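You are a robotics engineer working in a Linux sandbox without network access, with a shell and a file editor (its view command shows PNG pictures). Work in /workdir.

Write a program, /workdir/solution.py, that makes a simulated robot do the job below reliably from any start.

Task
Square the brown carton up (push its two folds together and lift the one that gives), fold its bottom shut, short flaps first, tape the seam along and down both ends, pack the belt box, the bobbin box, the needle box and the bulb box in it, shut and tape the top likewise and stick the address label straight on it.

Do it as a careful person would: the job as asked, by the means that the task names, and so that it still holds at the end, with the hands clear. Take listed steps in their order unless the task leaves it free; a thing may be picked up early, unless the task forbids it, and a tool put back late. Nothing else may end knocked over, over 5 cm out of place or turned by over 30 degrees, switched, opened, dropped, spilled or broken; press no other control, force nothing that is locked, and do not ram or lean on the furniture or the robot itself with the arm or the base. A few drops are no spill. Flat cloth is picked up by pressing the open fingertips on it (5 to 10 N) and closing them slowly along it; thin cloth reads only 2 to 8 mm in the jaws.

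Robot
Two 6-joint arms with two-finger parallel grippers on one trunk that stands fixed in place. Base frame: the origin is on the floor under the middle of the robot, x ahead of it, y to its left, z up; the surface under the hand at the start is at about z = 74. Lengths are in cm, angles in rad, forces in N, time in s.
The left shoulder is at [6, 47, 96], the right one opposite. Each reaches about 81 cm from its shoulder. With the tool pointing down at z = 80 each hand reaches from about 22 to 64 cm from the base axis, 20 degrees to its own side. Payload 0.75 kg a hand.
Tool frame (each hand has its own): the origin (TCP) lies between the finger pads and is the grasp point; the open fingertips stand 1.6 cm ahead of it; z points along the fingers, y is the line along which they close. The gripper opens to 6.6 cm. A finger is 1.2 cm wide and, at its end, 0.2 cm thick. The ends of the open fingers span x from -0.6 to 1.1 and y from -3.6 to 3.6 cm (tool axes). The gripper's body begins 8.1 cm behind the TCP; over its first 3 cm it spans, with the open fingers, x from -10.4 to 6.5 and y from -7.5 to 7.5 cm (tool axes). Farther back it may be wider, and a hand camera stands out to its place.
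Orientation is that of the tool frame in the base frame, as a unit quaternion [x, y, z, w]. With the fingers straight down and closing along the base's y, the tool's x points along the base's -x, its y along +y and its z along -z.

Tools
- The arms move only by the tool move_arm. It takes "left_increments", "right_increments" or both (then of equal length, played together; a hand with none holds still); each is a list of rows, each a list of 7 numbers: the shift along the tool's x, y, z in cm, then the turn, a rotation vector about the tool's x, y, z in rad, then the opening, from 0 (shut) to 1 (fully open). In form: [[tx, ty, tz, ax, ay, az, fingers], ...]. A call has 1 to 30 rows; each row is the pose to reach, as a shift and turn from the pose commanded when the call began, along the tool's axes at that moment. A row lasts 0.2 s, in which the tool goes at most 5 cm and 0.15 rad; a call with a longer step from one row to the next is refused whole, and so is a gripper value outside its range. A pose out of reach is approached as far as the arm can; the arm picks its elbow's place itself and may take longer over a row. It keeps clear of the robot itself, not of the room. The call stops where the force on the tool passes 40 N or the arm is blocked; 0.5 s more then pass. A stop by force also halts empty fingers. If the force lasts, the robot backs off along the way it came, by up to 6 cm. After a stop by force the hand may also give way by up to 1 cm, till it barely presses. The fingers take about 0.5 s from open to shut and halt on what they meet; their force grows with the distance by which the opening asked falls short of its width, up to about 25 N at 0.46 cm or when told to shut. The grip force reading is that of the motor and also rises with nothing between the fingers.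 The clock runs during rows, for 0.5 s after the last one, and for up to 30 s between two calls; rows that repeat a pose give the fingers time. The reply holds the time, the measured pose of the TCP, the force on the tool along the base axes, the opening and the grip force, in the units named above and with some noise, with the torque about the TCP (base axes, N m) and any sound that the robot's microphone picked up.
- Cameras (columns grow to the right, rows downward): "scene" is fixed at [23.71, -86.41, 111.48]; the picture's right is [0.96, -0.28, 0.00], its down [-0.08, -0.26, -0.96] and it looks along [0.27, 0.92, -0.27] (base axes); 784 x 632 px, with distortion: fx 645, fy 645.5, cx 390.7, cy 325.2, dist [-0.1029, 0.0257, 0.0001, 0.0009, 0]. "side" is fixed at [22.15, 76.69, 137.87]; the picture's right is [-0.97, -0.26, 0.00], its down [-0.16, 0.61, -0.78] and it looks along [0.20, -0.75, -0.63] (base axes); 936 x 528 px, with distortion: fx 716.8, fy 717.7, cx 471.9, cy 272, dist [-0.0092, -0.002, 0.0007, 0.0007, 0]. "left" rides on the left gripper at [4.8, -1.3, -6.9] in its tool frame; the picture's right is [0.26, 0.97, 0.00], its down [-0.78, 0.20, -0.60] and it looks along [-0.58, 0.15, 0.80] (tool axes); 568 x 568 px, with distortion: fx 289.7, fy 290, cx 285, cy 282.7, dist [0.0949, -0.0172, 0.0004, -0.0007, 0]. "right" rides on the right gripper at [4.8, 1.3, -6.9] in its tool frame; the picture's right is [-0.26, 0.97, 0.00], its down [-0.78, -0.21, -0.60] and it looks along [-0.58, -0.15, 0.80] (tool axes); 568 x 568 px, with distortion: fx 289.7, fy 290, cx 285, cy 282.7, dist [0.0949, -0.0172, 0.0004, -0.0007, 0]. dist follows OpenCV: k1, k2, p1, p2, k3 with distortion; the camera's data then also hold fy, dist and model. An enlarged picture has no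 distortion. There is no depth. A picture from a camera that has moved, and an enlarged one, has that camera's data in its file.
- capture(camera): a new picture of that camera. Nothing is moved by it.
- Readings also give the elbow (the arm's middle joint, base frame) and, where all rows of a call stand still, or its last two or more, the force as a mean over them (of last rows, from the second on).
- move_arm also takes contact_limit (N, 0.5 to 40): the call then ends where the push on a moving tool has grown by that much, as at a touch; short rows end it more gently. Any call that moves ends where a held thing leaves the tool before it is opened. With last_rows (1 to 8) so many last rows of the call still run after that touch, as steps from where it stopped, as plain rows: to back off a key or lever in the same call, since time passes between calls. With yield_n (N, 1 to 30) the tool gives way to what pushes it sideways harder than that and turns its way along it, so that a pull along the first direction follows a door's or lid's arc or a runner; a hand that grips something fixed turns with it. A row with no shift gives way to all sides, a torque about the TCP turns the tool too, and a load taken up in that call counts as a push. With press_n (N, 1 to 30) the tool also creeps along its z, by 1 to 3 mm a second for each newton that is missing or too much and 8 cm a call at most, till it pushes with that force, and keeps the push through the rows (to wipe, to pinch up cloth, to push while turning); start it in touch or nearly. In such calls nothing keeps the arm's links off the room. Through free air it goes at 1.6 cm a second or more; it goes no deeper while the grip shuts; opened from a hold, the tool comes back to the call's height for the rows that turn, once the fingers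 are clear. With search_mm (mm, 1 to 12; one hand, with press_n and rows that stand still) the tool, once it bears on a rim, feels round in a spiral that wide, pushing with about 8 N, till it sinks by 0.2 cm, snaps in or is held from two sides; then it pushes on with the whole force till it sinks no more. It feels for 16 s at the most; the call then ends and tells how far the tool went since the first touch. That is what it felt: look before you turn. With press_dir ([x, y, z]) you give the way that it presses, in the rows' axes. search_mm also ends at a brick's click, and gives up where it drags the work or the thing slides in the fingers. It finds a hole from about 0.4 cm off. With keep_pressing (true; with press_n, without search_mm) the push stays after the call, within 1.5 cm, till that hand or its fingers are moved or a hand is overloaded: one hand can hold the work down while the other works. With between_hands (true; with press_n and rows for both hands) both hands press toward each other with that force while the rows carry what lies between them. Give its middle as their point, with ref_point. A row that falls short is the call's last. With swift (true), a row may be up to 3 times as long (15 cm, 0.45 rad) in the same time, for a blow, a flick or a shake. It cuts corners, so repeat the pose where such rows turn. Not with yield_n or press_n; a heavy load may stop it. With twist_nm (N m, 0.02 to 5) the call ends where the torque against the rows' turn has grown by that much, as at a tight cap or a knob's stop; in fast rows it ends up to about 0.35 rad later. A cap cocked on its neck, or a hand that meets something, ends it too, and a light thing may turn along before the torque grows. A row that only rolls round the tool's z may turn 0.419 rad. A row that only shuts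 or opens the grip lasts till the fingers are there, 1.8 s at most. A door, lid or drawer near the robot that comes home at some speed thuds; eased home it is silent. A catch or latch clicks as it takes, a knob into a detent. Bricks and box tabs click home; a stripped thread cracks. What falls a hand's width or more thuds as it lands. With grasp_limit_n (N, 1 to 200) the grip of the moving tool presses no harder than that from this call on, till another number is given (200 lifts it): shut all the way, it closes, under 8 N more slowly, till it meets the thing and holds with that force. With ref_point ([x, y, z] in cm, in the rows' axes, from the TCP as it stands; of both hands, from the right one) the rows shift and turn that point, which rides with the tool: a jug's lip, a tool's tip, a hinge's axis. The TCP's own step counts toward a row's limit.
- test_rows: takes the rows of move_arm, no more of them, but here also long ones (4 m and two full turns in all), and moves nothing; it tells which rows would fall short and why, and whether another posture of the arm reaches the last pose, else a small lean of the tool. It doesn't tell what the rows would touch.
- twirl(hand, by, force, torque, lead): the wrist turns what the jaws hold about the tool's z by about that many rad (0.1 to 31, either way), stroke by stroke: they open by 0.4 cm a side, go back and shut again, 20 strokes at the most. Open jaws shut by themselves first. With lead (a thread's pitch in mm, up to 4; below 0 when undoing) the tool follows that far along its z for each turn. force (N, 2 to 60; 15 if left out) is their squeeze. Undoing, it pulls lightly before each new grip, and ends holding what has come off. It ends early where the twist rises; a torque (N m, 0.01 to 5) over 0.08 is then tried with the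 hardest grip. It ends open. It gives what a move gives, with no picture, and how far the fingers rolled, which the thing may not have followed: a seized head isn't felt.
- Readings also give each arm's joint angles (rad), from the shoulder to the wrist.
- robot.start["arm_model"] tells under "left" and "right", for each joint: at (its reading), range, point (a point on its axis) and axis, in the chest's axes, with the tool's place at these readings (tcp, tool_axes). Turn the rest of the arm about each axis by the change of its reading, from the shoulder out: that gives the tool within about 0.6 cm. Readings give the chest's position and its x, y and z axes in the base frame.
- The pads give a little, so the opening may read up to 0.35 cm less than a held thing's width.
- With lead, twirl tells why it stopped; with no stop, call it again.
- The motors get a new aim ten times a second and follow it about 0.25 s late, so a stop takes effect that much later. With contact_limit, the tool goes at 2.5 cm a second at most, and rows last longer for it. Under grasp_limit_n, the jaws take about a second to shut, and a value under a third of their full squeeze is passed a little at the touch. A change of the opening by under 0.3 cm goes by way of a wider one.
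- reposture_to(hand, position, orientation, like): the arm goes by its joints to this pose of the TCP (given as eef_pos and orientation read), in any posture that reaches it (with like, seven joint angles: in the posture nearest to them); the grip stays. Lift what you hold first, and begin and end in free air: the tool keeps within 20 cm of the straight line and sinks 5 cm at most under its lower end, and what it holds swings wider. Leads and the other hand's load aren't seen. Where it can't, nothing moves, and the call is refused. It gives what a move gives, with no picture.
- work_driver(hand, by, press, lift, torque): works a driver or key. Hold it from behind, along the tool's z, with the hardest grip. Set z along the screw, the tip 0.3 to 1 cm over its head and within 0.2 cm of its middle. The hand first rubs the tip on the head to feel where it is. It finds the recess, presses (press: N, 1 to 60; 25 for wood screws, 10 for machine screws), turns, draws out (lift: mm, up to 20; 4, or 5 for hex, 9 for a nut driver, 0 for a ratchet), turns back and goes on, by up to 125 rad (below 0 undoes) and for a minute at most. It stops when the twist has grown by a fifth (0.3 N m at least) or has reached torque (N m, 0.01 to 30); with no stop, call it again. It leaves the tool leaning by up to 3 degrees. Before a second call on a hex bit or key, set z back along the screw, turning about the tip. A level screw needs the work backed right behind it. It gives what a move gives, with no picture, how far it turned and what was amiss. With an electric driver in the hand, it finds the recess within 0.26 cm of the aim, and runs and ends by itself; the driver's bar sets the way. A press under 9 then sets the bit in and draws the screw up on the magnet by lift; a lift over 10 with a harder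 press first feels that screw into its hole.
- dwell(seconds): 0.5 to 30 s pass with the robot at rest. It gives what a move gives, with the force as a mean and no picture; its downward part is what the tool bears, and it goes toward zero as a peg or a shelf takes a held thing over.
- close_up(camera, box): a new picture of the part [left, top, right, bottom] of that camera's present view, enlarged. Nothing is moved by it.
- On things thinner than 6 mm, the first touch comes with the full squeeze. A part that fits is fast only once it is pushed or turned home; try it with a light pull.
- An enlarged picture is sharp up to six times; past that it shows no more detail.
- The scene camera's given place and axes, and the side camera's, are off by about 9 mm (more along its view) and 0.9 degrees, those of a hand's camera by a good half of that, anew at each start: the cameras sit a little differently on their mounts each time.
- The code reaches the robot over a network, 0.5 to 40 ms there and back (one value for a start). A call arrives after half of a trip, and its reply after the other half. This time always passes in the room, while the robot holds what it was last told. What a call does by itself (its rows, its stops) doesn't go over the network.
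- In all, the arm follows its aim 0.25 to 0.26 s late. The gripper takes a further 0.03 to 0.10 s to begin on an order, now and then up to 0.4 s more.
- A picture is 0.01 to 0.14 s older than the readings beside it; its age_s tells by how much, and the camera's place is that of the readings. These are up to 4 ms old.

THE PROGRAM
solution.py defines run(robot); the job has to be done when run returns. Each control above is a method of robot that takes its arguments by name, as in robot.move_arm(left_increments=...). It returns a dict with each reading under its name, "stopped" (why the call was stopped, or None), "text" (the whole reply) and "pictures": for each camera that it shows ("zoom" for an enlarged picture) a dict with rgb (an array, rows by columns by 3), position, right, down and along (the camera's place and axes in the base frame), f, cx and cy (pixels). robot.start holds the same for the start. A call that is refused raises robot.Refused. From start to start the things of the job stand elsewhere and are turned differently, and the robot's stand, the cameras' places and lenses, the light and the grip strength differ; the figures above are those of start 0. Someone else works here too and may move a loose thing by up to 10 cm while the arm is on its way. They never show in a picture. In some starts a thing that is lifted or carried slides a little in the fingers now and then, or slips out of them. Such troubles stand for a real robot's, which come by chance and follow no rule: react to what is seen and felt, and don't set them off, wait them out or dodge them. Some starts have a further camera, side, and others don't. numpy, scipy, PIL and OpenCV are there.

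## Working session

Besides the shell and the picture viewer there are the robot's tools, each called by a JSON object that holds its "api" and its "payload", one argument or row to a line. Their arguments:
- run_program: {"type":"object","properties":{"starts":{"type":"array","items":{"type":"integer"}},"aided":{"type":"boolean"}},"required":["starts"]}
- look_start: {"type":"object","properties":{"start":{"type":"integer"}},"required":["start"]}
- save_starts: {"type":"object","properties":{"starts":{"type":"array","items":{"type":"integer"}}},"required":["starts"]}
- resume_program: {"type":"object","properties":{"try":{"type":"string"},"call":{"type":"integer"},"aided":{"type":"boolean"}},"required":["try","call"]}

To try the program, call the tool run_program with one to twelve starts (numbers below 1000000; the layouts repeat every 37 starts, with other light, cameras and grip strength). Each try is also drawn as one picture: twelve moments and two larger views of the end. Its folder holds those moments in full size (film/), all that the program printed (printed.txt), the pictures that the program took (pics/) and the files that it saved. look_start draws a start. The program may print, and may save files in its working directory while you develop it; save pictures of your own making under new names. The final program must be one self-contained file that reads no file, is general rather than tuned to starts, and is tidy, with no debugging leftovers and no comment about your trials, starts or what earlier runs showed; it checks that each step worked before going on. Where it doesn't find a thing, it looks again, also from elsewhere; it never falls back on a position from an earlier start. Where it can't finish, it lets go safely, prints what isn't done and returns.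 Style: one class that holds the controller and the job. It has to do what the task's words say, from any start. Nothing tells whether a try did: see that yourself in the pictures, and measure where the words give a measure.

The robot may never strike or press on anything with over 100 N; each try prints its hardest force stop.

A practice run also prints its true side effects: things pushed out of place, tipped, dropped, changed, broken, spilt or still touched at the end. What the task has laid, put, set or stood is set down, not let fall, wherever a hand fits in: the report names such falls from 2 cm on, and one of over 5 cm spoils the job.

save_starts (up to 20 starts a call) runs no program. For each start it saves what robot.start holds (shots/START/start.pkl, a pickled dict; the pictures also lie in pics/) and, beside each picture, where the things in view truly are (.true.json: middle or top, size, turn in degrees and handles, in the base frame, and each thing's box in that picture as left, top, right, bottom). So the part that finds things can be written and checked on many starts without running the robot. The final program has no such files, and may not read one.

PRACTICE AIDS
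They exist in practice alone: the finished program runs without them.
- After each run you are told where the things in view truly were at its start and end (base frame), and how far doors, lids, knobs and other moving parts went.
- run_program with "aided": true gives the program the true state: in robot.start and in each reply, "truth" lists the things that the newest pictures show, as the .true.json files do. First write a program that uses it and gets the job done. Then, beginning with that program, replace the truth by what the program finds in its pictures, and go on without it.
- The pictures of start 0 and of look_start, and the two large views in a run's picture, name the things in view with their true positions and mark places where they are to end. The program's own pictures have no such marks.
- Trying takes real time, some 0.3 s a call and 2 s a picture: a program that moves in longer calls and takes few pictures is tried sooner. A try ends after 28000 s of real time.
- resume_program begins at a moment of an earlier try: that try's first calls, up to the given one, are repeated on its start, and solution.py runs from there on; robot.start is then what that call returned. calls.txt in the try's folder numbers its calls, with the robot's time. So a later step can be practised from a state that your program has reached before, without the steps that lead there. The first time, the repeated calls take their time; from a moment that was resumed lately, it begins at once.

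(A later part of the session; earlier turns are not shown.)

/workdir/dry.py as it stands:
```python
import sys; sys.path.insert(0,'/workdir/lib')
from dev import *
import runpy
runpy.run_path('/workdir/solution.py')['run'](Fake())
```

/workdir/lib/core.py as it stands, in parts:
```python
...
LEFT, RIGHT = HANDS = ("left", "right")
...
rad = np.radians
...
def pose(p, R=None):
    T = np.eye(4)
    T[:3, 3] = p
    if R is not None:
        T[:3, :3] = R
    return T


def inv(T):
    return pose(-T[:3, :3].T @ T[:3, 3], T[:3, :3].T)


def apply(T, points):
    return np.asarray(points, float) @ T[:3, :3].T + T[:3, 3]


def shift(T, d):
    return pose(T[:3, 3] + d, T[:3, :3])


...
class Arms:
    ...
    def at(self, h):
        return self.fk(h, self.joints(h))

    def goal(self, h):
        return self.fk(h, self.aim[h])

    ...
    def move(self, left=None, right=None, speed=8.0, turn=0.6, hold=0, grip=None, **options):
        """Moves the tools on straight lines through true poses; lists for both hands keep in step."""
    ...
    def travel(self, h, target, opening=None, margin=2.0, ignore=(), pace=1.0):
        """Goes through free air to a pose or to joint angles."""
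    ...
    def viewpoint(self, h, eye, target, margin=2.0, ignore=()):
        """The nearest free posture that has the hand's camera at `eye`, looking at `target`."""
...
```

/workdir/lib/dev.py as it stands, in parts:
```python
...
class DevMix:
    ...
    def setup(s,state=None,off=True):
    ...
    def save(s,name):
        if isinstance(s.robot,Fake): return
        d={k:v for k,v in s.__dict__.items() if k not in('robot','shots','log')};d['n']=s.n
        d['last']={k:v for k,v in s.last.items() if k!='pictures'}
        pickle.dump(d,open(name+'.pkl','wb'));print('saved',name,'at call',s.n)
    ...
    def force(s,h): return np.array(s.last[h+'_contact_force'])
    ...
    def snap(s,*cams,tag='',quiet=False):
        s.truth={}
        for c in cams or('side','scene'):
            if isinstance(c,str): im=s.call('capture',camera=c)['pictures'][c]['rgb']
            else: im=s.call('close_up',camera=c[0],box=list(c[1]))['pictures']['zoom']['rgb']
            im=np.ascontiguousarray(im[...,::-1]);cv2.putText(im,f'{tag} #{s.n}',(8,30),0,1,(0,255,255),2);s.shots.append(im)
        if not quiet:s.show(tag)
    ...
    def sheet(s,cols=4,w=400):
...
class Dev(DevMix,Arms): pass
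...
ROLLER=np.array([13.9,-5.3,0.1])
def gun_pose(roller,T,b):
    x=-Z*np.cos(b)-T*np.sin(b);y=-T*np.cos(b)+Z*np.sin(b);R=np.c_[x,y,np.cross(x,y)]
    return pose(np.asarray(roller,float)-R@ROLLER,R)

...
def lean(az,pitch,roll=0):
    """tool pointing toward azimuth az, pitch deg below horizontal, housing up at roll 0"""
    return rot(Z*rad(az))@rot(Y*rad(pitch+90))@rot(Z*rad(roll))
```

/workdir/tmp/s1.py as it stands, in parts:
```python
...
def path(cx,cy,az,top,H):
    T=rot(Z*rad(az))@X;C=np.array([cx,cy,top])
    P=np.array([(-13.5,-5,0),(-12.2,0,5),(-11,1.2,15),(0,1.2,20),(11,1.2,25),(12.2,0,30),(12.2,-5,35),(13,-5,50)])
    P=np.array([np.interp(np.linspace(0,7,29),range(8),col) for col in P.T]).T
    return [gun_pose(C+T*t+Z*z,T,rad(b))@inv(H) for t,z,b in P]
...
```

View /workdir/tmp/m.png

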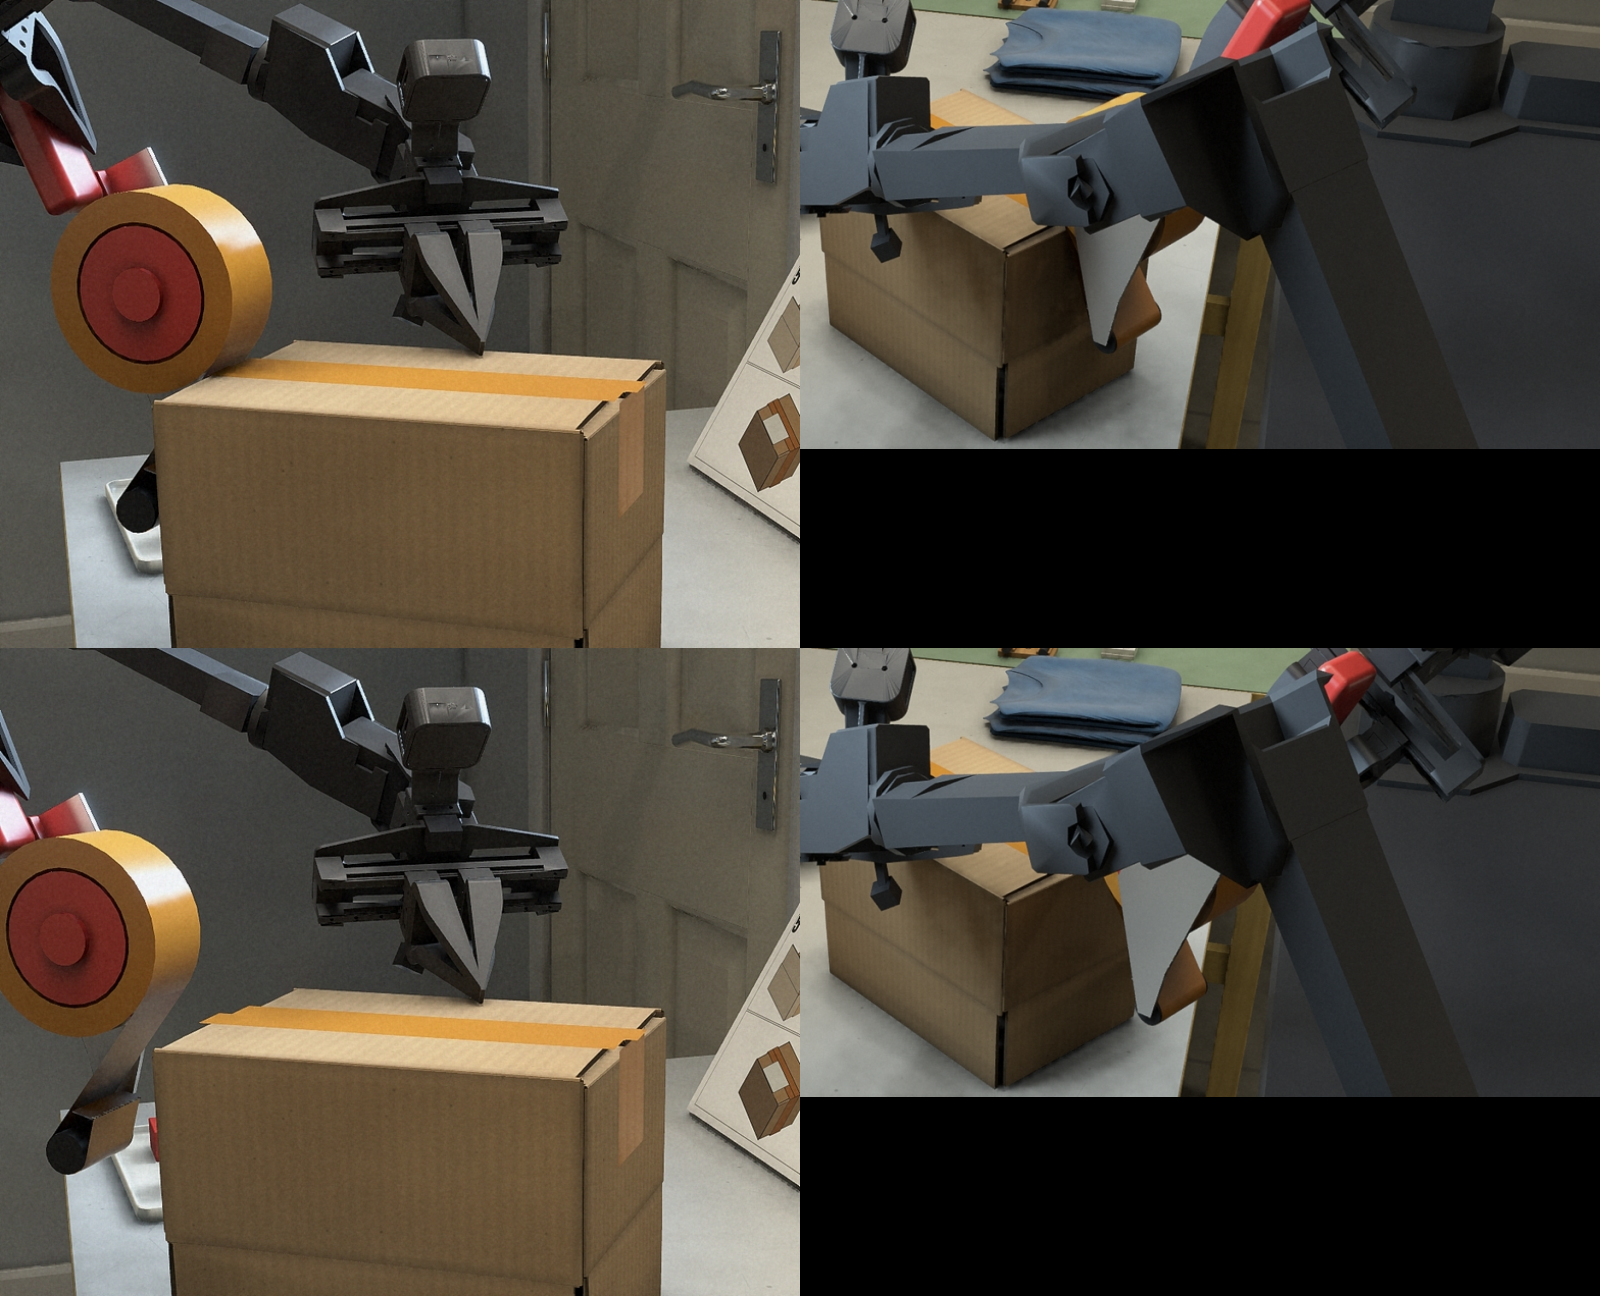

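```bash
cd /workdir; cat > solution.py <<'E'
import sys; sys.path.insert(0,'/workdir/lib')
from dev import *
SC=('scene',(220,150,480,410));SD=('side',(480,40,740,300))
def run(robot):
    c=Dev(robot).setup('054_start0/wall')
    try: job(c)
    finally: c.sheet(3,560)
def job(c):
    C,T,L,H=c.C,c.T,c.L,c.H
    W=lambda t,z,b:gun_pose(C+T*t+Z*z,T,rad(b))@inv(H)
    def go(tag,*ps,hold=1):
        c.move(right=[W(*p) for p in ps],speed=4,hold=hold)
        if tag: print(tag,'roller',((apply(c.at(RIGHT)@H,ROLLER)-C)@np.c_[T,L,Z]).round(1),c.force(RIGHT))
    go('tilt',(10,-6,40));go('tilt',(12,-7.5,30))
    for t in(13,14,15,16,17): go(f'off{t}',(t,-7.5,30))
    c.save('cut')
    go('up',(17,6,30));c.move(left=shift(c.goal(LEFT),Z*6))
    c.travel(RIGHT,W(-5,12,10).copy()+np.c_[np.zeros((4,3)),[0,-22,0,0]])
    for eye in(C+T*24+L*10+Z*6,C+T*13+L*18+Z*2):
        q=c.viewpoint(LEFT,eye,C+T*11-Z*3);print(q)
        if q is not None: c.travel(LEFT,q);c.snap(('left',(134,134,434,434)))
    c.snap(SD)
E
python dry.py
```

```text
tilt roller [10.  0. -6.] [-1.8  0.  -0.4]
tilt roller [12.   0.  -7.5] [-1.8  0.  -0.4]
off13 roller [13.  -0.  -7.5] [-1.8  0.  -0.4]
off14 roller [14.   0.  -7.5] [-1.8  0.  -0.4]
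off15 roller [15.   0.  -7.5] [-1.8  0.  -0.4]
off16 roller [16.   0.  -7.5] [-1.8  0.  -0.4]
off17 roller [17.   0.  -7.5] [-1.8  0.  -0.4]
up roller [17. -0.  6.] [-1.8  0.  -0.4]
[ 0.72  0.29  1.84  1.02  1.   -0.65]
None
```

{"api": "resume_program", "payload": {
  "try": "054_start0",
  "call": 139,
  "aided": true
}}

```text
start 0: the program ran to its end; ended at 276 s after 13 calls; force stops 0; side effects: pk gun is still touched; picture: runs/055_start0/film.png
truly, at the start (base frame, cm): brown carton middle [46.5, 1.4, 74.2], turned -87.0 degrees; belt box middle [52.2, 27.6, 75.9], turned -84.0 degrees; brown carton inside top [42.0, 1.1, 81.8], turned -87.0 degrees; bobbin box middle [43.8, 26.5, 75.8], turned -89.0 degrees; needle box middle [33.5, 30.6, 75.6], turned 2.0 degrees; bulb box middle [34.1, 22.1, 76.1], turned 7.0 degrees; address label middle [67.2, -27.2, 81.5], turned -101.0 degrees; brown carton back bottom flap middle [38.5, -14.1, 75.1], turned to 0.0 degrees (shut 90.0, open 0.0); brown carton right bottom flap middle [39.0, -17.6, 74.4], turned to -0.0 degrees (shut 90.0, open 0.0); brown carton back wall middle [47.3, -13.6, 75.1], turned to 178.0 degrees (shut 90.0, open 0.0); brown carton front bottom flap middle [37.6, 0.9, 74.2], turned to 0.0 degrees (shut 90.0, open 0.0); brown carton right wall middle [47.5, -17.1, 74.4], turned to 2.0 degrees (shut 90.0, open 0.0); brown carton left bottom flap middle [37.8, 4.4, 74.8], turned to 0.0 degrees (shut 90.0, open 0.0); order tray middle [42.3, 26.9, 74.6], turned -86.0 degrees; brown carton left wall middle [46.3, 4.9, 74.8], turned to 2.0 degrees (shut 90.0, open 0.0); brown carton back top flap middle [56.2, -13.1, 75.1], turned to 0.0 degrees (shut 90.0,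 open 0.0)
truly, at the end (base frame, cm): brown carton middle [37.5, -13.8, 86.6], turned -34.0 degrees; belt box middle [52.2, 27.6, 75.9], turned -84.0 degrees; brown carton inside top [41.8, -7.4, 91.1], turned -34.0 degrees; bobbin box middle [43.8, 26.5, 75.8], turned -89.0 degrees; needle box middle [33.5, 30.6, 75.6], turned 2.0 degrees; bulb box middle [34.1, 22.1, 76.1], turned 7.0 degrees; address label middle [67.2, -27.2, 81.5], turned -101.0 degrees; red tape gun middle [48.1, -33.4, 118.3], turned -70.0 degrees; brown carton left wall middle [32.7, -1.4, 86.6], turned to 87.5 degrees (shut 90.0, open 0.0); brown carton left bottom flap middle [35.8, -3.6, 91.1], turned to 93.8 degrees (shut 90.0, open 0.0); brown carton left top flap middle [32.7, -1.4, 78.2], turned to -0.0 degrees (shut 90.0, open 0.0); brown carton back bottom flap middle [44.4, -4.5, 91.7], turned to 90.3 degrees (shut 90.0, open 0.0); brown carton back wall middle [46.5, -1.3, 86.6], turned to 92.5 degrees (shut 90.0, open 0.0); brown carton front bottom flap middle [39.7, -10.6, 91.7], turned to 89.7 degrees (shut 90.0, open 0.0); brown carton back top flap middle [46.5, -1.3, 77.8], turned to 0.2 degrees (shut 90.0, open 0.0); brown carton right bottom flap middle [48.3, -11.5, 91.3], turned to 90.0 degrees (shut 90.0, open 0.0)
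truly, parts that move: brown carton back bottom flap turns from 90 (shut) to 0 (open) degrees: 0 at the start, 0 to 90.3 on the way, 90.3 at the end; brown carton right bottom flap turns from 90 (shut) to 0 (open) degrees: -0 at the start, -0 to 90 on the way, 90 at the end; brown carton back wall turns from 90 (shut) to 0 (open) degrees: 178 at the start, 92.4 to 178 on the way, 92.5 at the end; brown carton front bottom flap turns from 90 (shut) to 0 (open) degrees: 0 at the start, 0 to 89.8 on the way, 89.7 at the end; brown carton right wall turns from 90 (shut) to 0 (open) degrees: 2 at the start, 2 to 87.6 on the way, 87.5 at the end; brown carton left bottom flap turns from 90 (shut) to 0 (open) degrees: 0 at the start, 0 to 93.8 on the way, 93.8 at the end; brown carton left wall turns from 90 (shut) to 0 (open) degrees: 2 at the start, 2 to 87.6 on the way, 87.5 at the end; brown carton back top flap turns from 90 (shut) to 0 (open) degrees: 0 at the start, -2 to 0.2 on the way, 0.2 at the end
tilt roller [11.3  0.2 -5.7] [-2.  16.1 -4.5]
tilt roller [13.3  0.4 -6.9] [-0.9 16.3 -2.5]
off13 roller [13.7  0.4 -6.8] [  0.  -12.7  -6.5]
off14 roller [14.6  0.2 -6.8] [ -0.4 -13.5  -6.2]
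   ! 144 ['heard: snap']
off15 roller [15.7  0.2 -6.8] [  0.1 -14.   -6.7]
off16 roller [16.6  0.1 -6.8] [  0.4 -13.2  -5.6]
off17 roller [17.6  0.3 -6.8] [  0.5 -14.4  -6. ]
saved cut at call 146
up roller [17.6 -0.1  6.8] [ -0.5 -18.5 -14.9]
[ 0.72  0.29  1.84  1.02  1.   -0.65]
   T  carton[37.5, -13.8, 86.6]y-34.0t90 bbf:90.3 fbf:89.7 lbf:93.8 lw:87.5 rbf:90 pe gun[48.1, -33.4, 118.3]y-70.0t87
None
   T  carton[37.5, -13.8, 86.6]y-34.0t90 bbf:90.3 fbf:89.7 lbf:93.8 lw:87.5 rbf:90 pe gun[48.1, -33.4, 118.3]y-70.0t87
```

View /workdir/tmp/m.png

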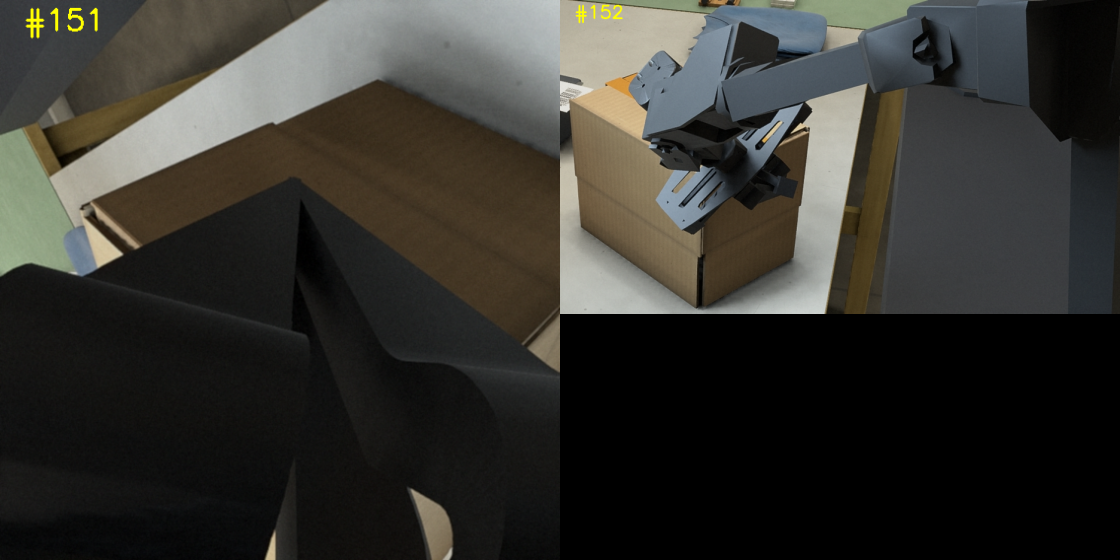

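```bash
cd /workdir; cat > solution.py <<'E'
import sys; sys.path.insert(0,'/workdir/lib')
from dev import *
SC=('scene',(220,150,480,410));SD=('side',(480,40,740,300))
def run(robot):
    c=Dev(robot).setup('055_start0/cut')
    try: job(c)
    finally: c.sheet(3,560)
def job(c):
    C,T,L,H=c.C,c.T,c.L,c.H
    W=lambda t,z,b:gun_pose(C+T*t+Z*z,T,rad(b))@inv(H)
    c.move(right=W(17,6,30));c.move(left=shift(c.goal(LEFT),Z*6))
    c.travel(RIGHT,shift(W(-5,12,10),-Y*22))
    for eye in(C+T*24+L*10+Z*6,C+T*16+L*16+Z*7):
        q=c.viewpoint(LEFT,eye,C+T*11-Z*1);print(q)
        if q is not None: c.travel(LEFT,q,opening=1);c.snap(('left',(134,134,434,434)))
    c.travel(LEFT,pose([50,35,105],lean(0,90)));c.snap(('side',(530,100,680,250)));c.save('taped')
E
python dry.py
```

```text
[ 0.75  0.25  1.86  1.    0.92 -0.79]
[ 0.76  0.38  1.49  0.51  1.15 -1.48]
```

{"api": "resume_program", "payload": {
  "try": "055_start0",
  "call": 146,
  "aided": true
}}

```text
start 0: the program ran to its end; ended at 281 s after 9 calls; force stops 0; side effects: pk gun is still touched; picture: runs/056_start0/film.png
truly, at the start (base frame, cm): brown carton middle [46.5, 1.4, 74.2], turned -87.0 degrees; belt box middle [52.2, 27.6, 75.9], turned -84.0 degrees; brown carton inside top [42.0, 1.1, 81.8], turned -87.0 degrees; bobbin box middle [43.8, 26.5, 75.8], turned -89.0 degrees; needle box middle [33.5, 30.6, 75.6], turned 2.0 degrees; bulb box middle [34.1, 22.1, 76.1], turned 7.0 degrees; address label middle [67.2, -27.2, 81.5], turned -101.0 degrees; brown carton back bottom flap middle [38.5, -14.1, 75.1], turned to 0.0 degrees (shut 90.0, open 0.0); brown carton right bottom flap middle [39.0, -17.6, 74.4], turned to -0.0 degrees (shut 90.0, open 0.0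); brown carton back wall middle [47.3, -13.6, 75.1], turned to 178.0 degrees (shut 90.0, open 0.0); brown carton front bottom flap middle [37.6, 0.9, 74.2], turned to 0.0 degrees (shut 90.0, open 0.0); brown carton right wall middle [47.5, -17.1, 74.4], turned to 2.0 degrees (shut 90.0, open 0.0); brown carton left bottom flap middle [37.8, 4.4, 74.8], turned to 0.0 degrees (shut 90.0, open 0.0); order tray middle [42.3, 26.9, 74.6], turned -86.0 degrees; brown carton left wall middle [46.3, 4.9, 74.8], turned to 2.0 degrees (shut 90.0, open 0.0); brown carton back top flap middle [56.2, -13.1, 75.1], turned to 0.0 degrees (shut 90.0, open 0.0)
truly, at the end (base frame, cm): brown carton middle [37.5, -13.8, 86.6], turned -34.0 degrees; belt box middle [52.2, 27.6, 75.9], turned -84.0 degrees; brown carton inside top [41.8, -7.4, 91.1], turned -34.0 degrees; bobbin box middle [43.8, 26.5, 75.8], turned -89.0 degrees; needle box middle [33.5, 30.6, 75.6], turned 2.0 degrees; bulb box middle [34.1, 22.1, 76.1], turned 7.0 degrees; address label middle [67.2, -27.2, 81.5], turned -101.0 degrees; red tape gun middle [48.0, -33.4, 118.3], turned -68.0 degrees; order tray middle [42.3, 26.9, 74.6], turned -86.0 degrees; brown carton right bottom flap middle [48.3, -11.5, 91.3], turned to 90.0 degrees (shut 90.0, open 0.0); brown carton front bottom flap middle [39.6, -10.6, 91.7], turned to 89.7 degrees (shut 90.0, open 0.0); brown carton back wall middle [46.5, -1.3, 86.6], turned to 92.5 degrees (shut 90.0, open 0.0); brown carton right wall middle [51.4, -13.7, 86.6], turned to 87.5 degrees (shut 90.0, open 0.0); brown carton back bottom flap middle [44.4, -4.5, 91.7], turned to 90.3 degrees (shut 90.0, open 0.0); brown carton left bottom flap middle [35.8, -3.6, 91.1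], turned to 93.8 degrees (shut 90.0, open 0.0); brown carton left wall middle [32.7, -1.4, 86.6], turned to 87.5 degrees (shut 90.0, open 0.0)
truly, parts that move: brown carton back bottom flap turns from 90 (shut) to 0 (open) degrees: 0 at the start, 0 to 90.3 on the way, 90.3 at the end; brown carton right bottom flap turns from 90 (shut) to 0 (open) degrees: -0 at the start, -0 to 90 on the way, 90 at the end; brown carton back wall turns from 90 (shut) to 0 (open) degrees: 178 at the start, 92.5 to 178 on the way, 92.5 at the end; brown carton front bottom flap turns from 90 (shut) to 0 (open) degrees: 0 at the start, 0 to 89.8 on the way, 89.7 at the end; brown carton right wall turns from 90 (shut) to 0 (open) degrees: 2 at the start, 2 to 87.5 on the way, 87.5 at the end; brown carton left bottom flap turns from 90 (shut) to 0 (open) degrees: 0 at the start, 0 to 93.8 on the way, 93.8 at the end; brown carton left wall turns from 90 (shut) to 0 (open) degrees: 2 at the start, 2 to 87.5 on the way, 87.5 at the end; brown carton back top flap turns from 90 (shut) to 0 (open) degrees: 0 at the start, 0 to 0.2 on the way, 0.2 at the end
[ 0.75  0.25  1.86  1.    0.92 -0.79]
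   T  carton[37.5, -13.8, 86.6]y-34.0t90 bbf:90.3 fbf:89.7 lbf:93.8 lw:87.5 rbf:90 pe gun[48.0, -33.4, 118.3]y-68.0t87
[ 0.76  0.38  1.49  0.51  1.15 -1.48]
   T  carton[37.5, -13.8, 86.6]y-34.0t90 bbf:90.3 fbf:89.7 lbf:93.8 lw:87.5 rbf:90 pe gun[48.0, -33.4, 118.3]y-68.0t87
   T  carton[37.5, -13.8, 86.6]y-34.0t90 bbf:90.3 fbf:89.7 lbf:93.8 lw:87.5 rbf:90 rw:87.5 pe gun[48.0, -33.4, 118.3]y-68.0t87
saved taped at call 155
```

View /workdir/tmp/m.png

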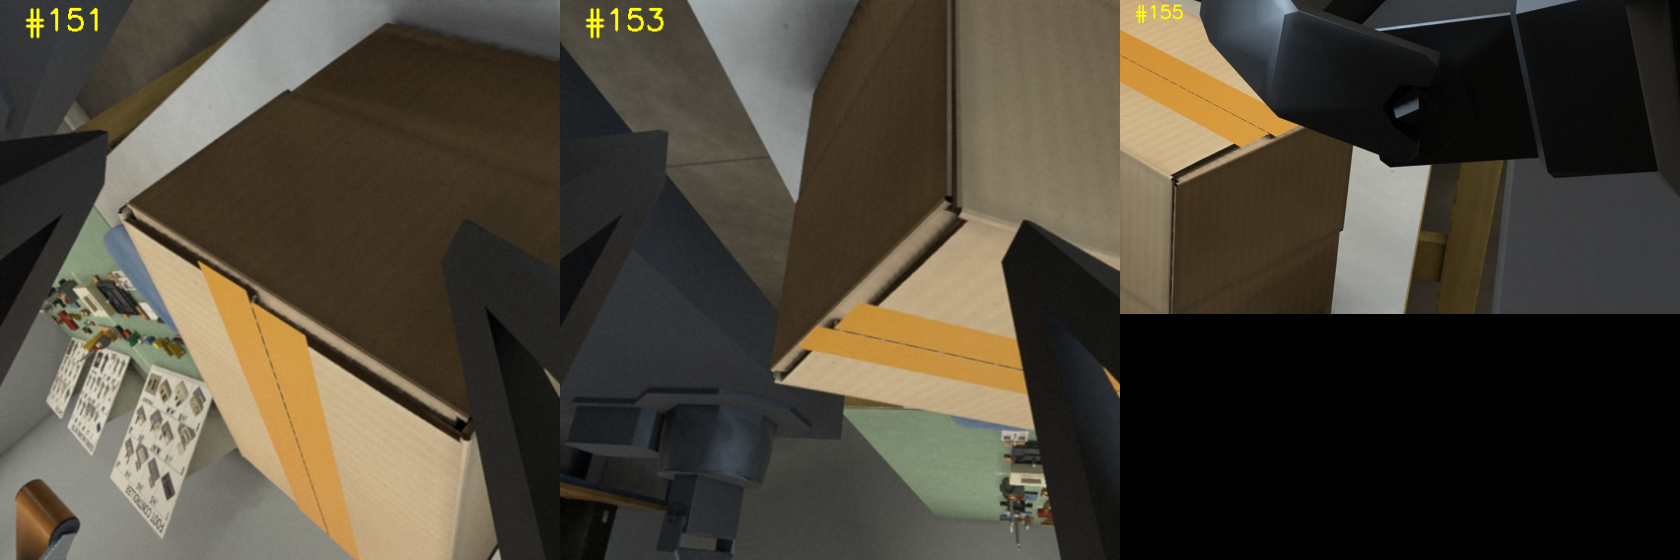

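```bash
cd /workdir; cat > solution.py <<'E'
import sys; sys.path.insert(0,'/workdir/lib')
from dev import *
SC=('scene',(220,150,480,410));SD=('side',(480,40,740,300))
def run(robot):
    c=Dev(robot).setup('054_start0/top')
    try: job(c)
    finally: c.sheet(3,560)
def job(c):
    C,T,L,H=c.C,c.T,c.L,c.H
    W=lambda t,z,b:gun_pose(C+T*t+Z*z,T,rad(b))@inv(H)
    def go(tag,*ps,hold=1):
        c.move(right=[W(*p) for p in ps],speed=4,hold=hold)
        if tag: print(tag,'roller',((apply(c.at(RIGHT)@H,ROLLER)-C)@np.c_[T,L,Z]).round(1),c.force(RIGHT))
    go('edge',(10.7,-.3,52),(9.5,-1.2,58),(7.5,-2,60));c.snap(SC)
    go('wall',(7.5,-6,60));c.snap(SC);c.save('wall')
    go('ease',(11,-6.5,50));go('tilt',(12,-8,30))
    for t in(14,16,18): go(f'off{t}',(t,-8,30))
    c.save('cut')
    go('up',(18,6,30));c.move(left=shift(c.goal(LEFT),Z*6))
    c.travel(RIGHT,shift(W(-5,12,10),-Y*22))
    for eye in(C+T*24+L*10+Z*6,):
        q=c.viewpoint(LEFT,eye,C+T*11-Z*1);print(q)
        if q is not None: c.travel(LEFT,q,opening=1);c.snap(('left',(134,134,434,434)))
    c.save('taped')
E
python dry.py
```

```text
edge roller [ 7.5  0.  -2. ] [ 0.9 -8.7 -5.4]
wall roller [ 7.5  0.  -6. ] [ 0.9 -8.7 -5.4]
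ease roller [11.   0.  -6.5] [ 0.9 -8.7 -5.4]
tilt roller [12. -0. -8.] [ 0.9 -8.7 -5.4]
off14 roller [14. -0. -8.] [ 0.9 -8.7 -5.4]
off16 roller [16.  0. -8.] [ 0.9 -8.7 -5.4]
off18 roller [18.  0. -8.] [ 0.9 -8.7 -5.4]
up roller [18.  0.  6.] [ 0.9 -8.7 -5.4]
[ 0.75  0.25  1.86  1.    0.92 -0.79]
```

{"api": "resume_program", "payload": {
  "try": "054_start0",
  "call": 136,
  "aided": true
}}

```text
start 0: the program ran to its end; ended at 277 s after 14 calls; force stops 0; side effects: pk gun is still touched; picture: runs/057_start0/film.png
truly, at the start (base frame, cm): brown carton middle [46.5, 1.4, 74.2], turned -87.0 degrees; belt box middle [52.2, 27.6, 75.9], turned -84.0 degrees; brown carton inside top [42.0, 1.1, 81.8], turned -87.0 degrees; bobbin box middle [43.8, 26.5, 75.8], turned -89.0 degrees; needle box middle [33.5, 30.6, 75.6], turned 2.0 degrees; bulb box middle [34.1, 22.1, 76.1], turned 7.0 degrees; address label middle [67.2, -27.2, 81.5], turned -101.0 degrees; brown carton back bottom flap middle [38.5, -14.1, 75.1], turned to 0.0 degrees (shut 90.0, open 0.0); brown carton right bottom flap middle [39.0, -17.6, 74.4], turned to -0.0 degrees (shut 90.0, open 0.0); brown carton back wall middle [47.3, -13.6, 75.1], turned to 178.0 degrees (shut 90.0, open 0.0); brown carton front bottom flap middle [37.6, 0.9, 74.2], turned to 0.0 degrees (shut 90.0, open 0.0); brown carton right wall middle [47.5, -17.1, 74.4], turned to 2.0 degrees (shut 90.0, open 0.0); brown carton left bottom flap middle [37.8, 4.4, 74.8], turned to 0.0 degrees (shut 90.0, open 0.0); order tray middle [42.3, 26.9, 74.6], turned -86.0 degrees; brown carton left wall middle [46.3, 4.9, 74.8], turned to 2.0 degrees (shut 90.0, open 0.0); brown carton back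 top flap middle [56.2, -13.1, 75.1], turned to 0.0 degrees (shut 90.0, open 0.0)
truly, at the end (base frame, cm): brown carton middle [37.6, -13.9, 86.6], turned -33.0 degrees; belt box middle [52.2, 27.6, 75.9], turned -84.0 degrees; brown carton inside top [41.8, -7.5, 91.1], turned -33.0 degrees; bobbin box middle [43.8, 26.5, 75.8], turned -89.0 degrees; needle box middle [33.5, 30.6, 75.6], turned 2.0 degrees; bulb box middle [34.1, 22.1, 76.1], turned 7.0 degrees; address label middle [67.2, -27.2, 81.5], turned -101.0 degrees; red tape gun middle [48.0, -33.1, 117.9], turned -53.0 degrees; brown carton left wall middle [32.8, -1.5, 86.6], turned to 87.5 degrees (shut 90.0, open 0.0); brown carton left bottom flap middle [35.9, -3.7, 91.1], turned to 93.8 degrees (shut 90.0, open 0.0); brown carton left top flap middle [32.8, -1.5, 78.2], turned to -0.0 degrees (shut 90.0, open 0.0); brown carton back bottom flap middle [44.5, -4.6, 91.7], turned to 90.3 degrees (shut 90.0, open 0.0); brown carton back wall middle [46.6, -1.4, 86.6], turned to 92.5 degrees (shut 90.0, open 0.0); brown carton front bottom flap middle [39.7, -10.7, 91.7], turned to 89.7 degrees (shut 90.0, open 0.0); brown carton back top flap middle [46.6, -1.4, 77.8], turned to 0.1 degrees (shut 90.0, open 0.0); brown carton right bottom flap middle [48.4, -11.6, 91.3], turned to 90.0 degrees (shut 90.0, open 0.0)
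truly, parts that move: brown carton back bottom flap turns from 90 (shut) to 0 (open) degrees: 0 at the start, 0 to 90.3 on the way, 90.3 at the end; brown carton right bottom flap turns from 90 (shut) to 0 (open) degrees: -0 at the start, -0 to 90 on the way, 90 at the end; brown carton back wall turns from 90 (shut) to 0 (open) degrees: 178 at the start, 92.4 to 178 on the way, 92.5 at the end; brown carton front bottom flap turns from 90 (shut) to 0 (open) degrees: 0 at the start, 0 to 89.8 on the way, 89.7 at the end; brown carton right wall turns from 90 (shut) to 0 (open) degrees: 2 at the start, 2 to 87.6 on the way, 87.5 at the end; brown carton left bottom flap turns from 90 (shut) to 0 (open) degrees: 0 at the start, 0 to 93.8 on the way, 93.8 at the end; brown carton left wall turns from 90 (shut) to 0 (open) degrees: 2 at the start, 2 to 87.6 on the way, 87.5 at the end; brown carton back top flap turns from 90 (shut) to 0 (open) degrees: 0 at the start, -2 to 0.1 on the way, 0.1 at the end
   ! 137 ['heard: rip']
edge roller [10.   0.5 -2.2] [-5.6 15.5 -3.8]
   T  carton[37.6, -13.8, 86.6]y-33.0t90 bbf:90.3 fbf:89.8 lbf:93.8 lw:87.5 rbf:90 rw:87.5 pe gun[24.7, 3.3, 100.0]y-36.0t91
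wall roller [10.   0.5 -5.9] [-3.5  1.   0.1]
   T  carton[37.6, -13.9, 86.6]y-33.0t90 bbf:90.3 fbf:89.8 lbf:93.8 lw:87.6 rbf:90 rw:87.6 pe gun[24.8, 3.2, 96.3]y-36.0t91
saved wall at call 140
ease roller [11.7  0.3 -6.4] [ -0.5   2.3 -10.3]
tilt roller [13.5  0.4 -7.5] [-1.6 15.2 -3.1]
off14 roller [14.7  0.2 -7.3] [  0.1 -12.8  -6. ]
off16 roller [16.7  0.2 -7.3] [ -0.3 -11.5  -5.3]
   ! 145 ['heard: snap']
off18 roller [18.8  0.2 -7.2] [  0.6 -14.6  -6.1]
saved cut at call 145
up roller [18.6 -0.1  6.9] [  0.  -18.9 -15.1]
[ 0.75  0.25  1.86  1.    0.92 -0.79]
   T  carton[37.6, -13.9, 86.6]y-33.0t90 bbf:90.3 fbf:89.7 lbf:93.8 lw:87.5 rbf:90 pe gun[48.0, -33.1, 117.9]y-53.0t88
saved taped at call 150
```

View /workdir/tmp/m.png

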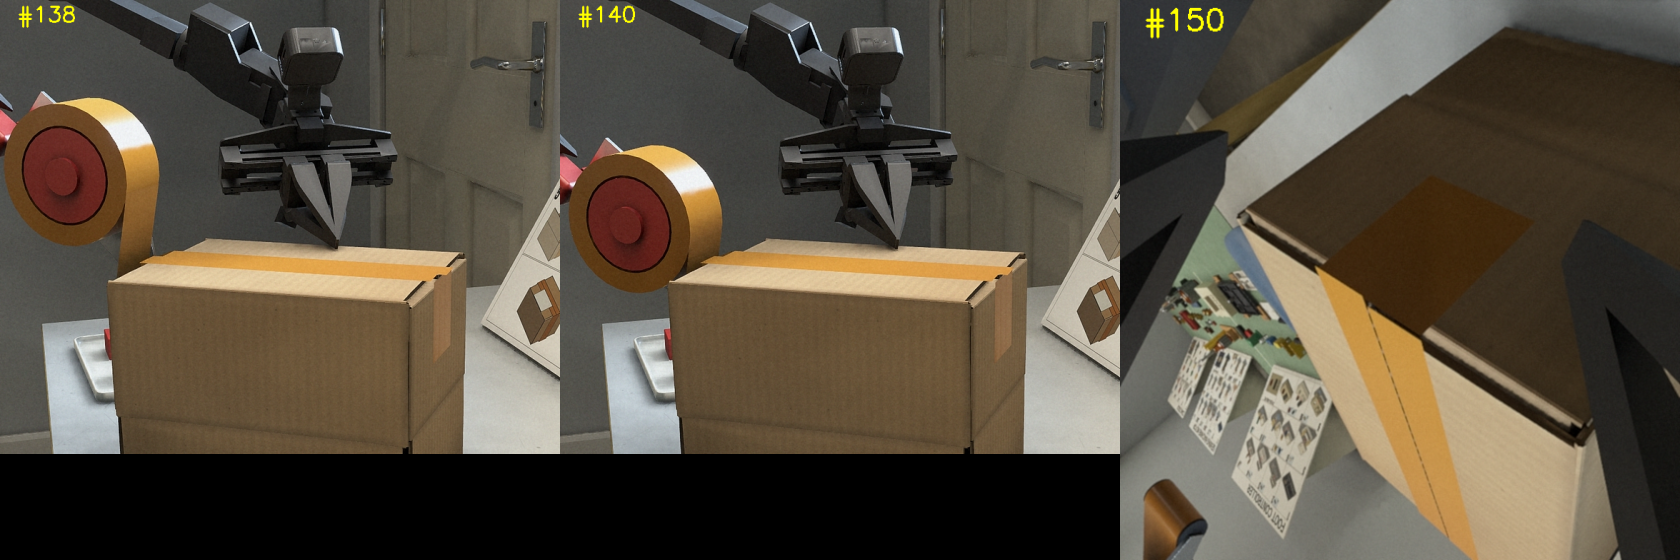

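```bash
cd /workdir; cat layouts.py | head -30; python - <<'E'
import pickle,numpy as np
L=pickle.load(open('/workdir/tmp/layouts.pkl','rb'))
print(type(L),len(L))
items=L.items() if isinstance(L,dict) else enumerate(L)
for k,d in items:
    f=lambda n:(f"{d[n]['centre'][0]:4.0f},{d[n]['centre'][1]:4.0f},{d[n].get('yaw',0):5.0f}" if n in d else '      --       ')
    print(f'{k:2}',*[f(n)+' |' for n in('brown carton','order tray','belt box','bobbin box','needle box','bulb box','address label','red tape gun')])
E
```

```text
import json,glob,pickle,os
import numpy as np,cv2
L={}
for s in range(37):
    T={}
    for f in glob.glob(f'shots/{s}/pics/*.true.json'):
        for t in json.load(open(f))['things']: T[t['name']]=t
    L[s]=T
pickle.dump(L,open('tmp/layouts.pkl','wb'))
names={}
for T in L.values():
    for n in T: names[n]=names.get(n,0)+1
print(names)
S=2.0
M=np.full((int(70*S)*7,int(130*S)*6,3),255,np.uint8)
for s,T in L.items():
    im=np.full((int(70*S),int(130*S),3),235,np.uint8)
    P=lambda x,y:(int((65-y)*S),int((85-x)*S))
    def rect(c,size,yaw,col):
        a=np.radians(yaw);e=np.array([np.cos(a),np.sin(a)]);f=np.array([-e[1],e[0]])
        pts=np.array([P(*(np.array(c[:2])+i*e*size[0]/2+j*f*size[1]/2)) for i,j in((-1,-1),(1,-1),(1,1),(-1,1))]);cv2.fillPoly(im,[pts],col)
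    for n,t in T.items():
        if n=='brown carton':
            a=np.radians(t['yaw']);rect(np.array(t['centre'][:2])+7.5*np.array([np.cos(a),np.sin(a)]),(37,25),t['yaw'],(90,140,190))
        elif n=='order tray': rect(t['centre'],t['size'],t['yaw'],(170,170,170))
    for n,t in T.items():
        if 'size' in t and 'centre' in t and 'carton' not in n and 'tray' not in n: rect(t['centre'],t['size'],t['yaw'],(0,0,0) if 'label' in n else (0,0,220) if 'gun' in n else (0,140,0))
    cv2.drawMarker(im,P(40,0),(255,0,0),cv2.MARKER_CROSS,10);cv2.putText(im,str(s),(2,14),0,.5,(0,0,0));cv2.rectangle(im,(0,0),im.shape[1::-1],(0,0,0))
    M[s//6*im.shape[0]:(s//6+1)*im.shape[0],s%6*im.shape[1]:(s%6+1)*im.shape[1]]=im
cv2.imwrite('tmp/lay.png',M)
<class 'dict'> 37
 0   46,   1,  -87 |   42,  27,  -86 |   52,  28,  -84 |   44,  26,  -89 |   34,  31,    2 |   34,  22,    7 |   67, -27, -101 |       --        |
 1   44,  -1,  -92 |   41,  23,  -90 |   51,  23,  -88 |   42,  22,  -93 |   32,  27,   -2 |   32,  19,    3 |   68, -31,  -83 |       --        |
 2   45, -12,  -90 |   42,  18,  -79 |   52,  20,  -77 |   44,  18,  -82 |   33,  21,    9 |   34,  12,   14 |   67, -37,  -77 |       --        |
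 3   50,   3,  -92 |       --        |   60,  31,  -90 |   51,  31,  -95 |   41,  36,   -4 |   41,  27,    1 |   71, -21,  -88 |       --        |
 4   45,  -8,  -91 |   44,  17,  -81 |   54,  19,  -79 |   46,  17,  -84 |   35,  20,    7 |   37,  12,   12 |   69, -36,  -99 |       --        |
 5   40,   0,  -79 |   39,  25,  -91 |   49,  25,  -89 |   41,  24,  -94 |   31,  29,   -3 |   31,  21,    2 |   62, -27,  -90 |       --        |
 6   43,   4,  -81 |   43,  34,  -97 |   53,  33,  -95 |   44,  34, -100 |   35,  39,   -9 |   34,  31,   -4 |   67, -22, -110 |       --        |
 7   44,  -8,  -75 |       --        |   54,  18,  -87 |   45,  17,  -92 |   35,  21,   -1 |   35,  13,    4 |   67, -36,  -83 |       --        |
 8   41,  -3,  -90 |   42,  27,  -98 |   52,  26,  -96 |   43,  26, -101 |   34,  32,  -10 |   33,  24,   -5 |   67, -28,  -87 |       --        |
 9   44,  -9,  -84 |       --        |   55,  14,  -88 |   46,  14,  -93 |   36,  19,   -2 |   36,  10,    3 |   65, -36,  -82 |       --        |
10   41,  -8,  -90 |       --        |   53,  26,  -77 |   45,  24,  -82 |   34,  27,    9 |   36,  18,   14 |   67, -31,  -87 |       --        |
11   44,   1,  -90 |   42,  26,  -96 |   52,  25,  -94 |   43,  25,  -99 |   34,  31,   -8 |   33,  23,   -3 |   64, -26,  -98 |       --        |
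12   43,   3,  -92 |   42,  32,  -89 |   52,  32,  -87 |   43,  31,  -92 |   33,  36,   -1 |   34,  27,    4 |   64, -21,  -85 |       --        |
13   40,   4,  -90 |   42,  28,  -91 |   52,  27,  -89 |   43,  27,  -94 |   34,  32,   -3 |   33,  23,    2 |   64, -26,  -83 |       --        |
14   46,  -1,  -88 |   43,  26,  -90 |   53,  26,  -88 |   45,  25,  -93 |   35,  30,   -2 |   35,  21,    3 |   67, -28,  -80 |       --        |
15   46,  -6,  -91 |       --        |   36,  31,   85 |   44,  30,   80 |   54,  24,  171 |   55,  33,  176 |   66, -32,  -88 |       --        |
16   38,  -3,  -90 |   39,  23,  -77 |   49,  25,  -75 |   41,  23,  -80 |   30,  25,   11 |   32,  17,   16 |   62, -31,  -81 |       --        |
17   48,  -6,  -86 |   46,  23,  -91 |   56,  23,  -89 |   47,  23,  -94 |   37,  28,   -3 |   37,  19,    2 |   73, -31,  -99 |       --        |
18   41,  12,  -85 |   38,  36,  -86 |   48,  37,  -84 |   39,  36,  -89 |   29,  39,    2 |   30,  31,    7 |   59, -15,  -86 |       --        |
19   43,  -9,  -82 |   42,  19,  -90 |   52,  19,  -88 |   43,  18,  -93 |   33,  23,   -2 |   33,  14,    3 |   66, -36,  -92 |       --        |
20   44,  -8, -105 |   44,  17,  -88 |   54,  18,  -86 |   45,  17,  -91 |   35,  21,    0 |   36,  13,    5 |   68, -36,  -91 |       --        |
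21   49,   8,  -89 |   49,  37,  -90 |   59,  37,  -88 |   51,  36,  -93 |   41,  41,   -2 |   41,  33,    3 |   69, -16,  -87 |       --        |
22   48,  -2,  -96 |   47,  26,  -93 |   57,  26,  -91 |   48,  26,  -96 |   38,  31,   -5 |   38,  22,    0 |   70, -26,  -79 |       --        |
23   46,   6,  -80 |   41,  34,  -91 |   51,  34,  -89 |   42,  33,  -94 |   32,  38,   -3 |   32,  30,    2 |   68, -20,  -98 |       --        |
24   44,  -1,  -82 |   43,  27,  -92 |   53,  26,  -90 |   45,  26,  -95 |   35,  31,   -4 |   35,  23,    1 |   64, -26,  -81 |       --        |
25   44,  -6,  -82 |   45,  21,  -93 |   55,  20,  -91 |   46,  20,  -96 |   36,  26,   -5 |   36,  17,    0 |   64, -30,  -91 |       --        |
26   48,  -2,  -83 |   47,  23,  -98 |   57,  22,  -96 |   48,  22, -101 |   39,  28,  -10 |   38,  20,   -5 |   73, -30,  -87 |       --        |
27   37,  -3,  -95 |       --        |   48,  20,  -86 |   39,  20,  -91 |   29,  24,    0 |   29,  16,    5 |   59, -31,  -84 |       --        |
28   45,  -0,  -86 |   40,  29,  -91 |   50,  28,  -89 |   42,  28,  -94 |   32,  33,   -3 |   32,  24,    2 |   66, -26,  -86 |       --        |
29   39,  -1,  -82 |   39,  27,  -83 |   49,  28,  -81 |   41,  26,  -86 |   30,  30,    5 |   32,  21,   10 |   61, -26, -102 |       --        |
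30   44, -13,  -91 |   42,  17,  -87 |   52,  18,  -85 |   44,  17,  -90 |   33,  21,    1 |   34,  12,    6 |   67, -35,  -92 |       --        |
31   48,   4,  -83 |   48,  31,  -89 |   58,  31,  -87 |   50,  30,  -92 |   40,  35,   -1 |   40,  26,    4 |   73, -22,  -90 |       --        |
32   44,  -1,  -93 |   41,  25,  -91 |   51,  25,  -89 |   43,  24,  -94 |   33,  29,   -3 |   33,  21,    2 |   65, -25,  -99 |       --        |
33   39,   5,  -99 |   38,  32,  -88 |   48,  32,  -86 |   39,  31,  -91 |   29,  36,    0 |   29,  27,    5 |   59, -21,  -85 |       --        |
34   44,  -2,  -87 |   44,  27,  -99 |   54,  25,  -97 |   45,  26, -102 |   36,  32,  -11 |   35,  24,   -6 |   66, -28,  -83 |       --        |
35   44,   7,  -95 |   42,  31,  -90 |   52,  32,  -88 |   43,  31,  -93 |   33,  36,   -2 |   33,  27,    3 |   63, -20,  -90 |       --        |
36   44,  -9,  -89 |       --        |   54,  18,  -95 |   45,  18, -100 |   36,  24,   -9 |   35,  16,   -4 |   65, -38,  -92 |       --        |
```

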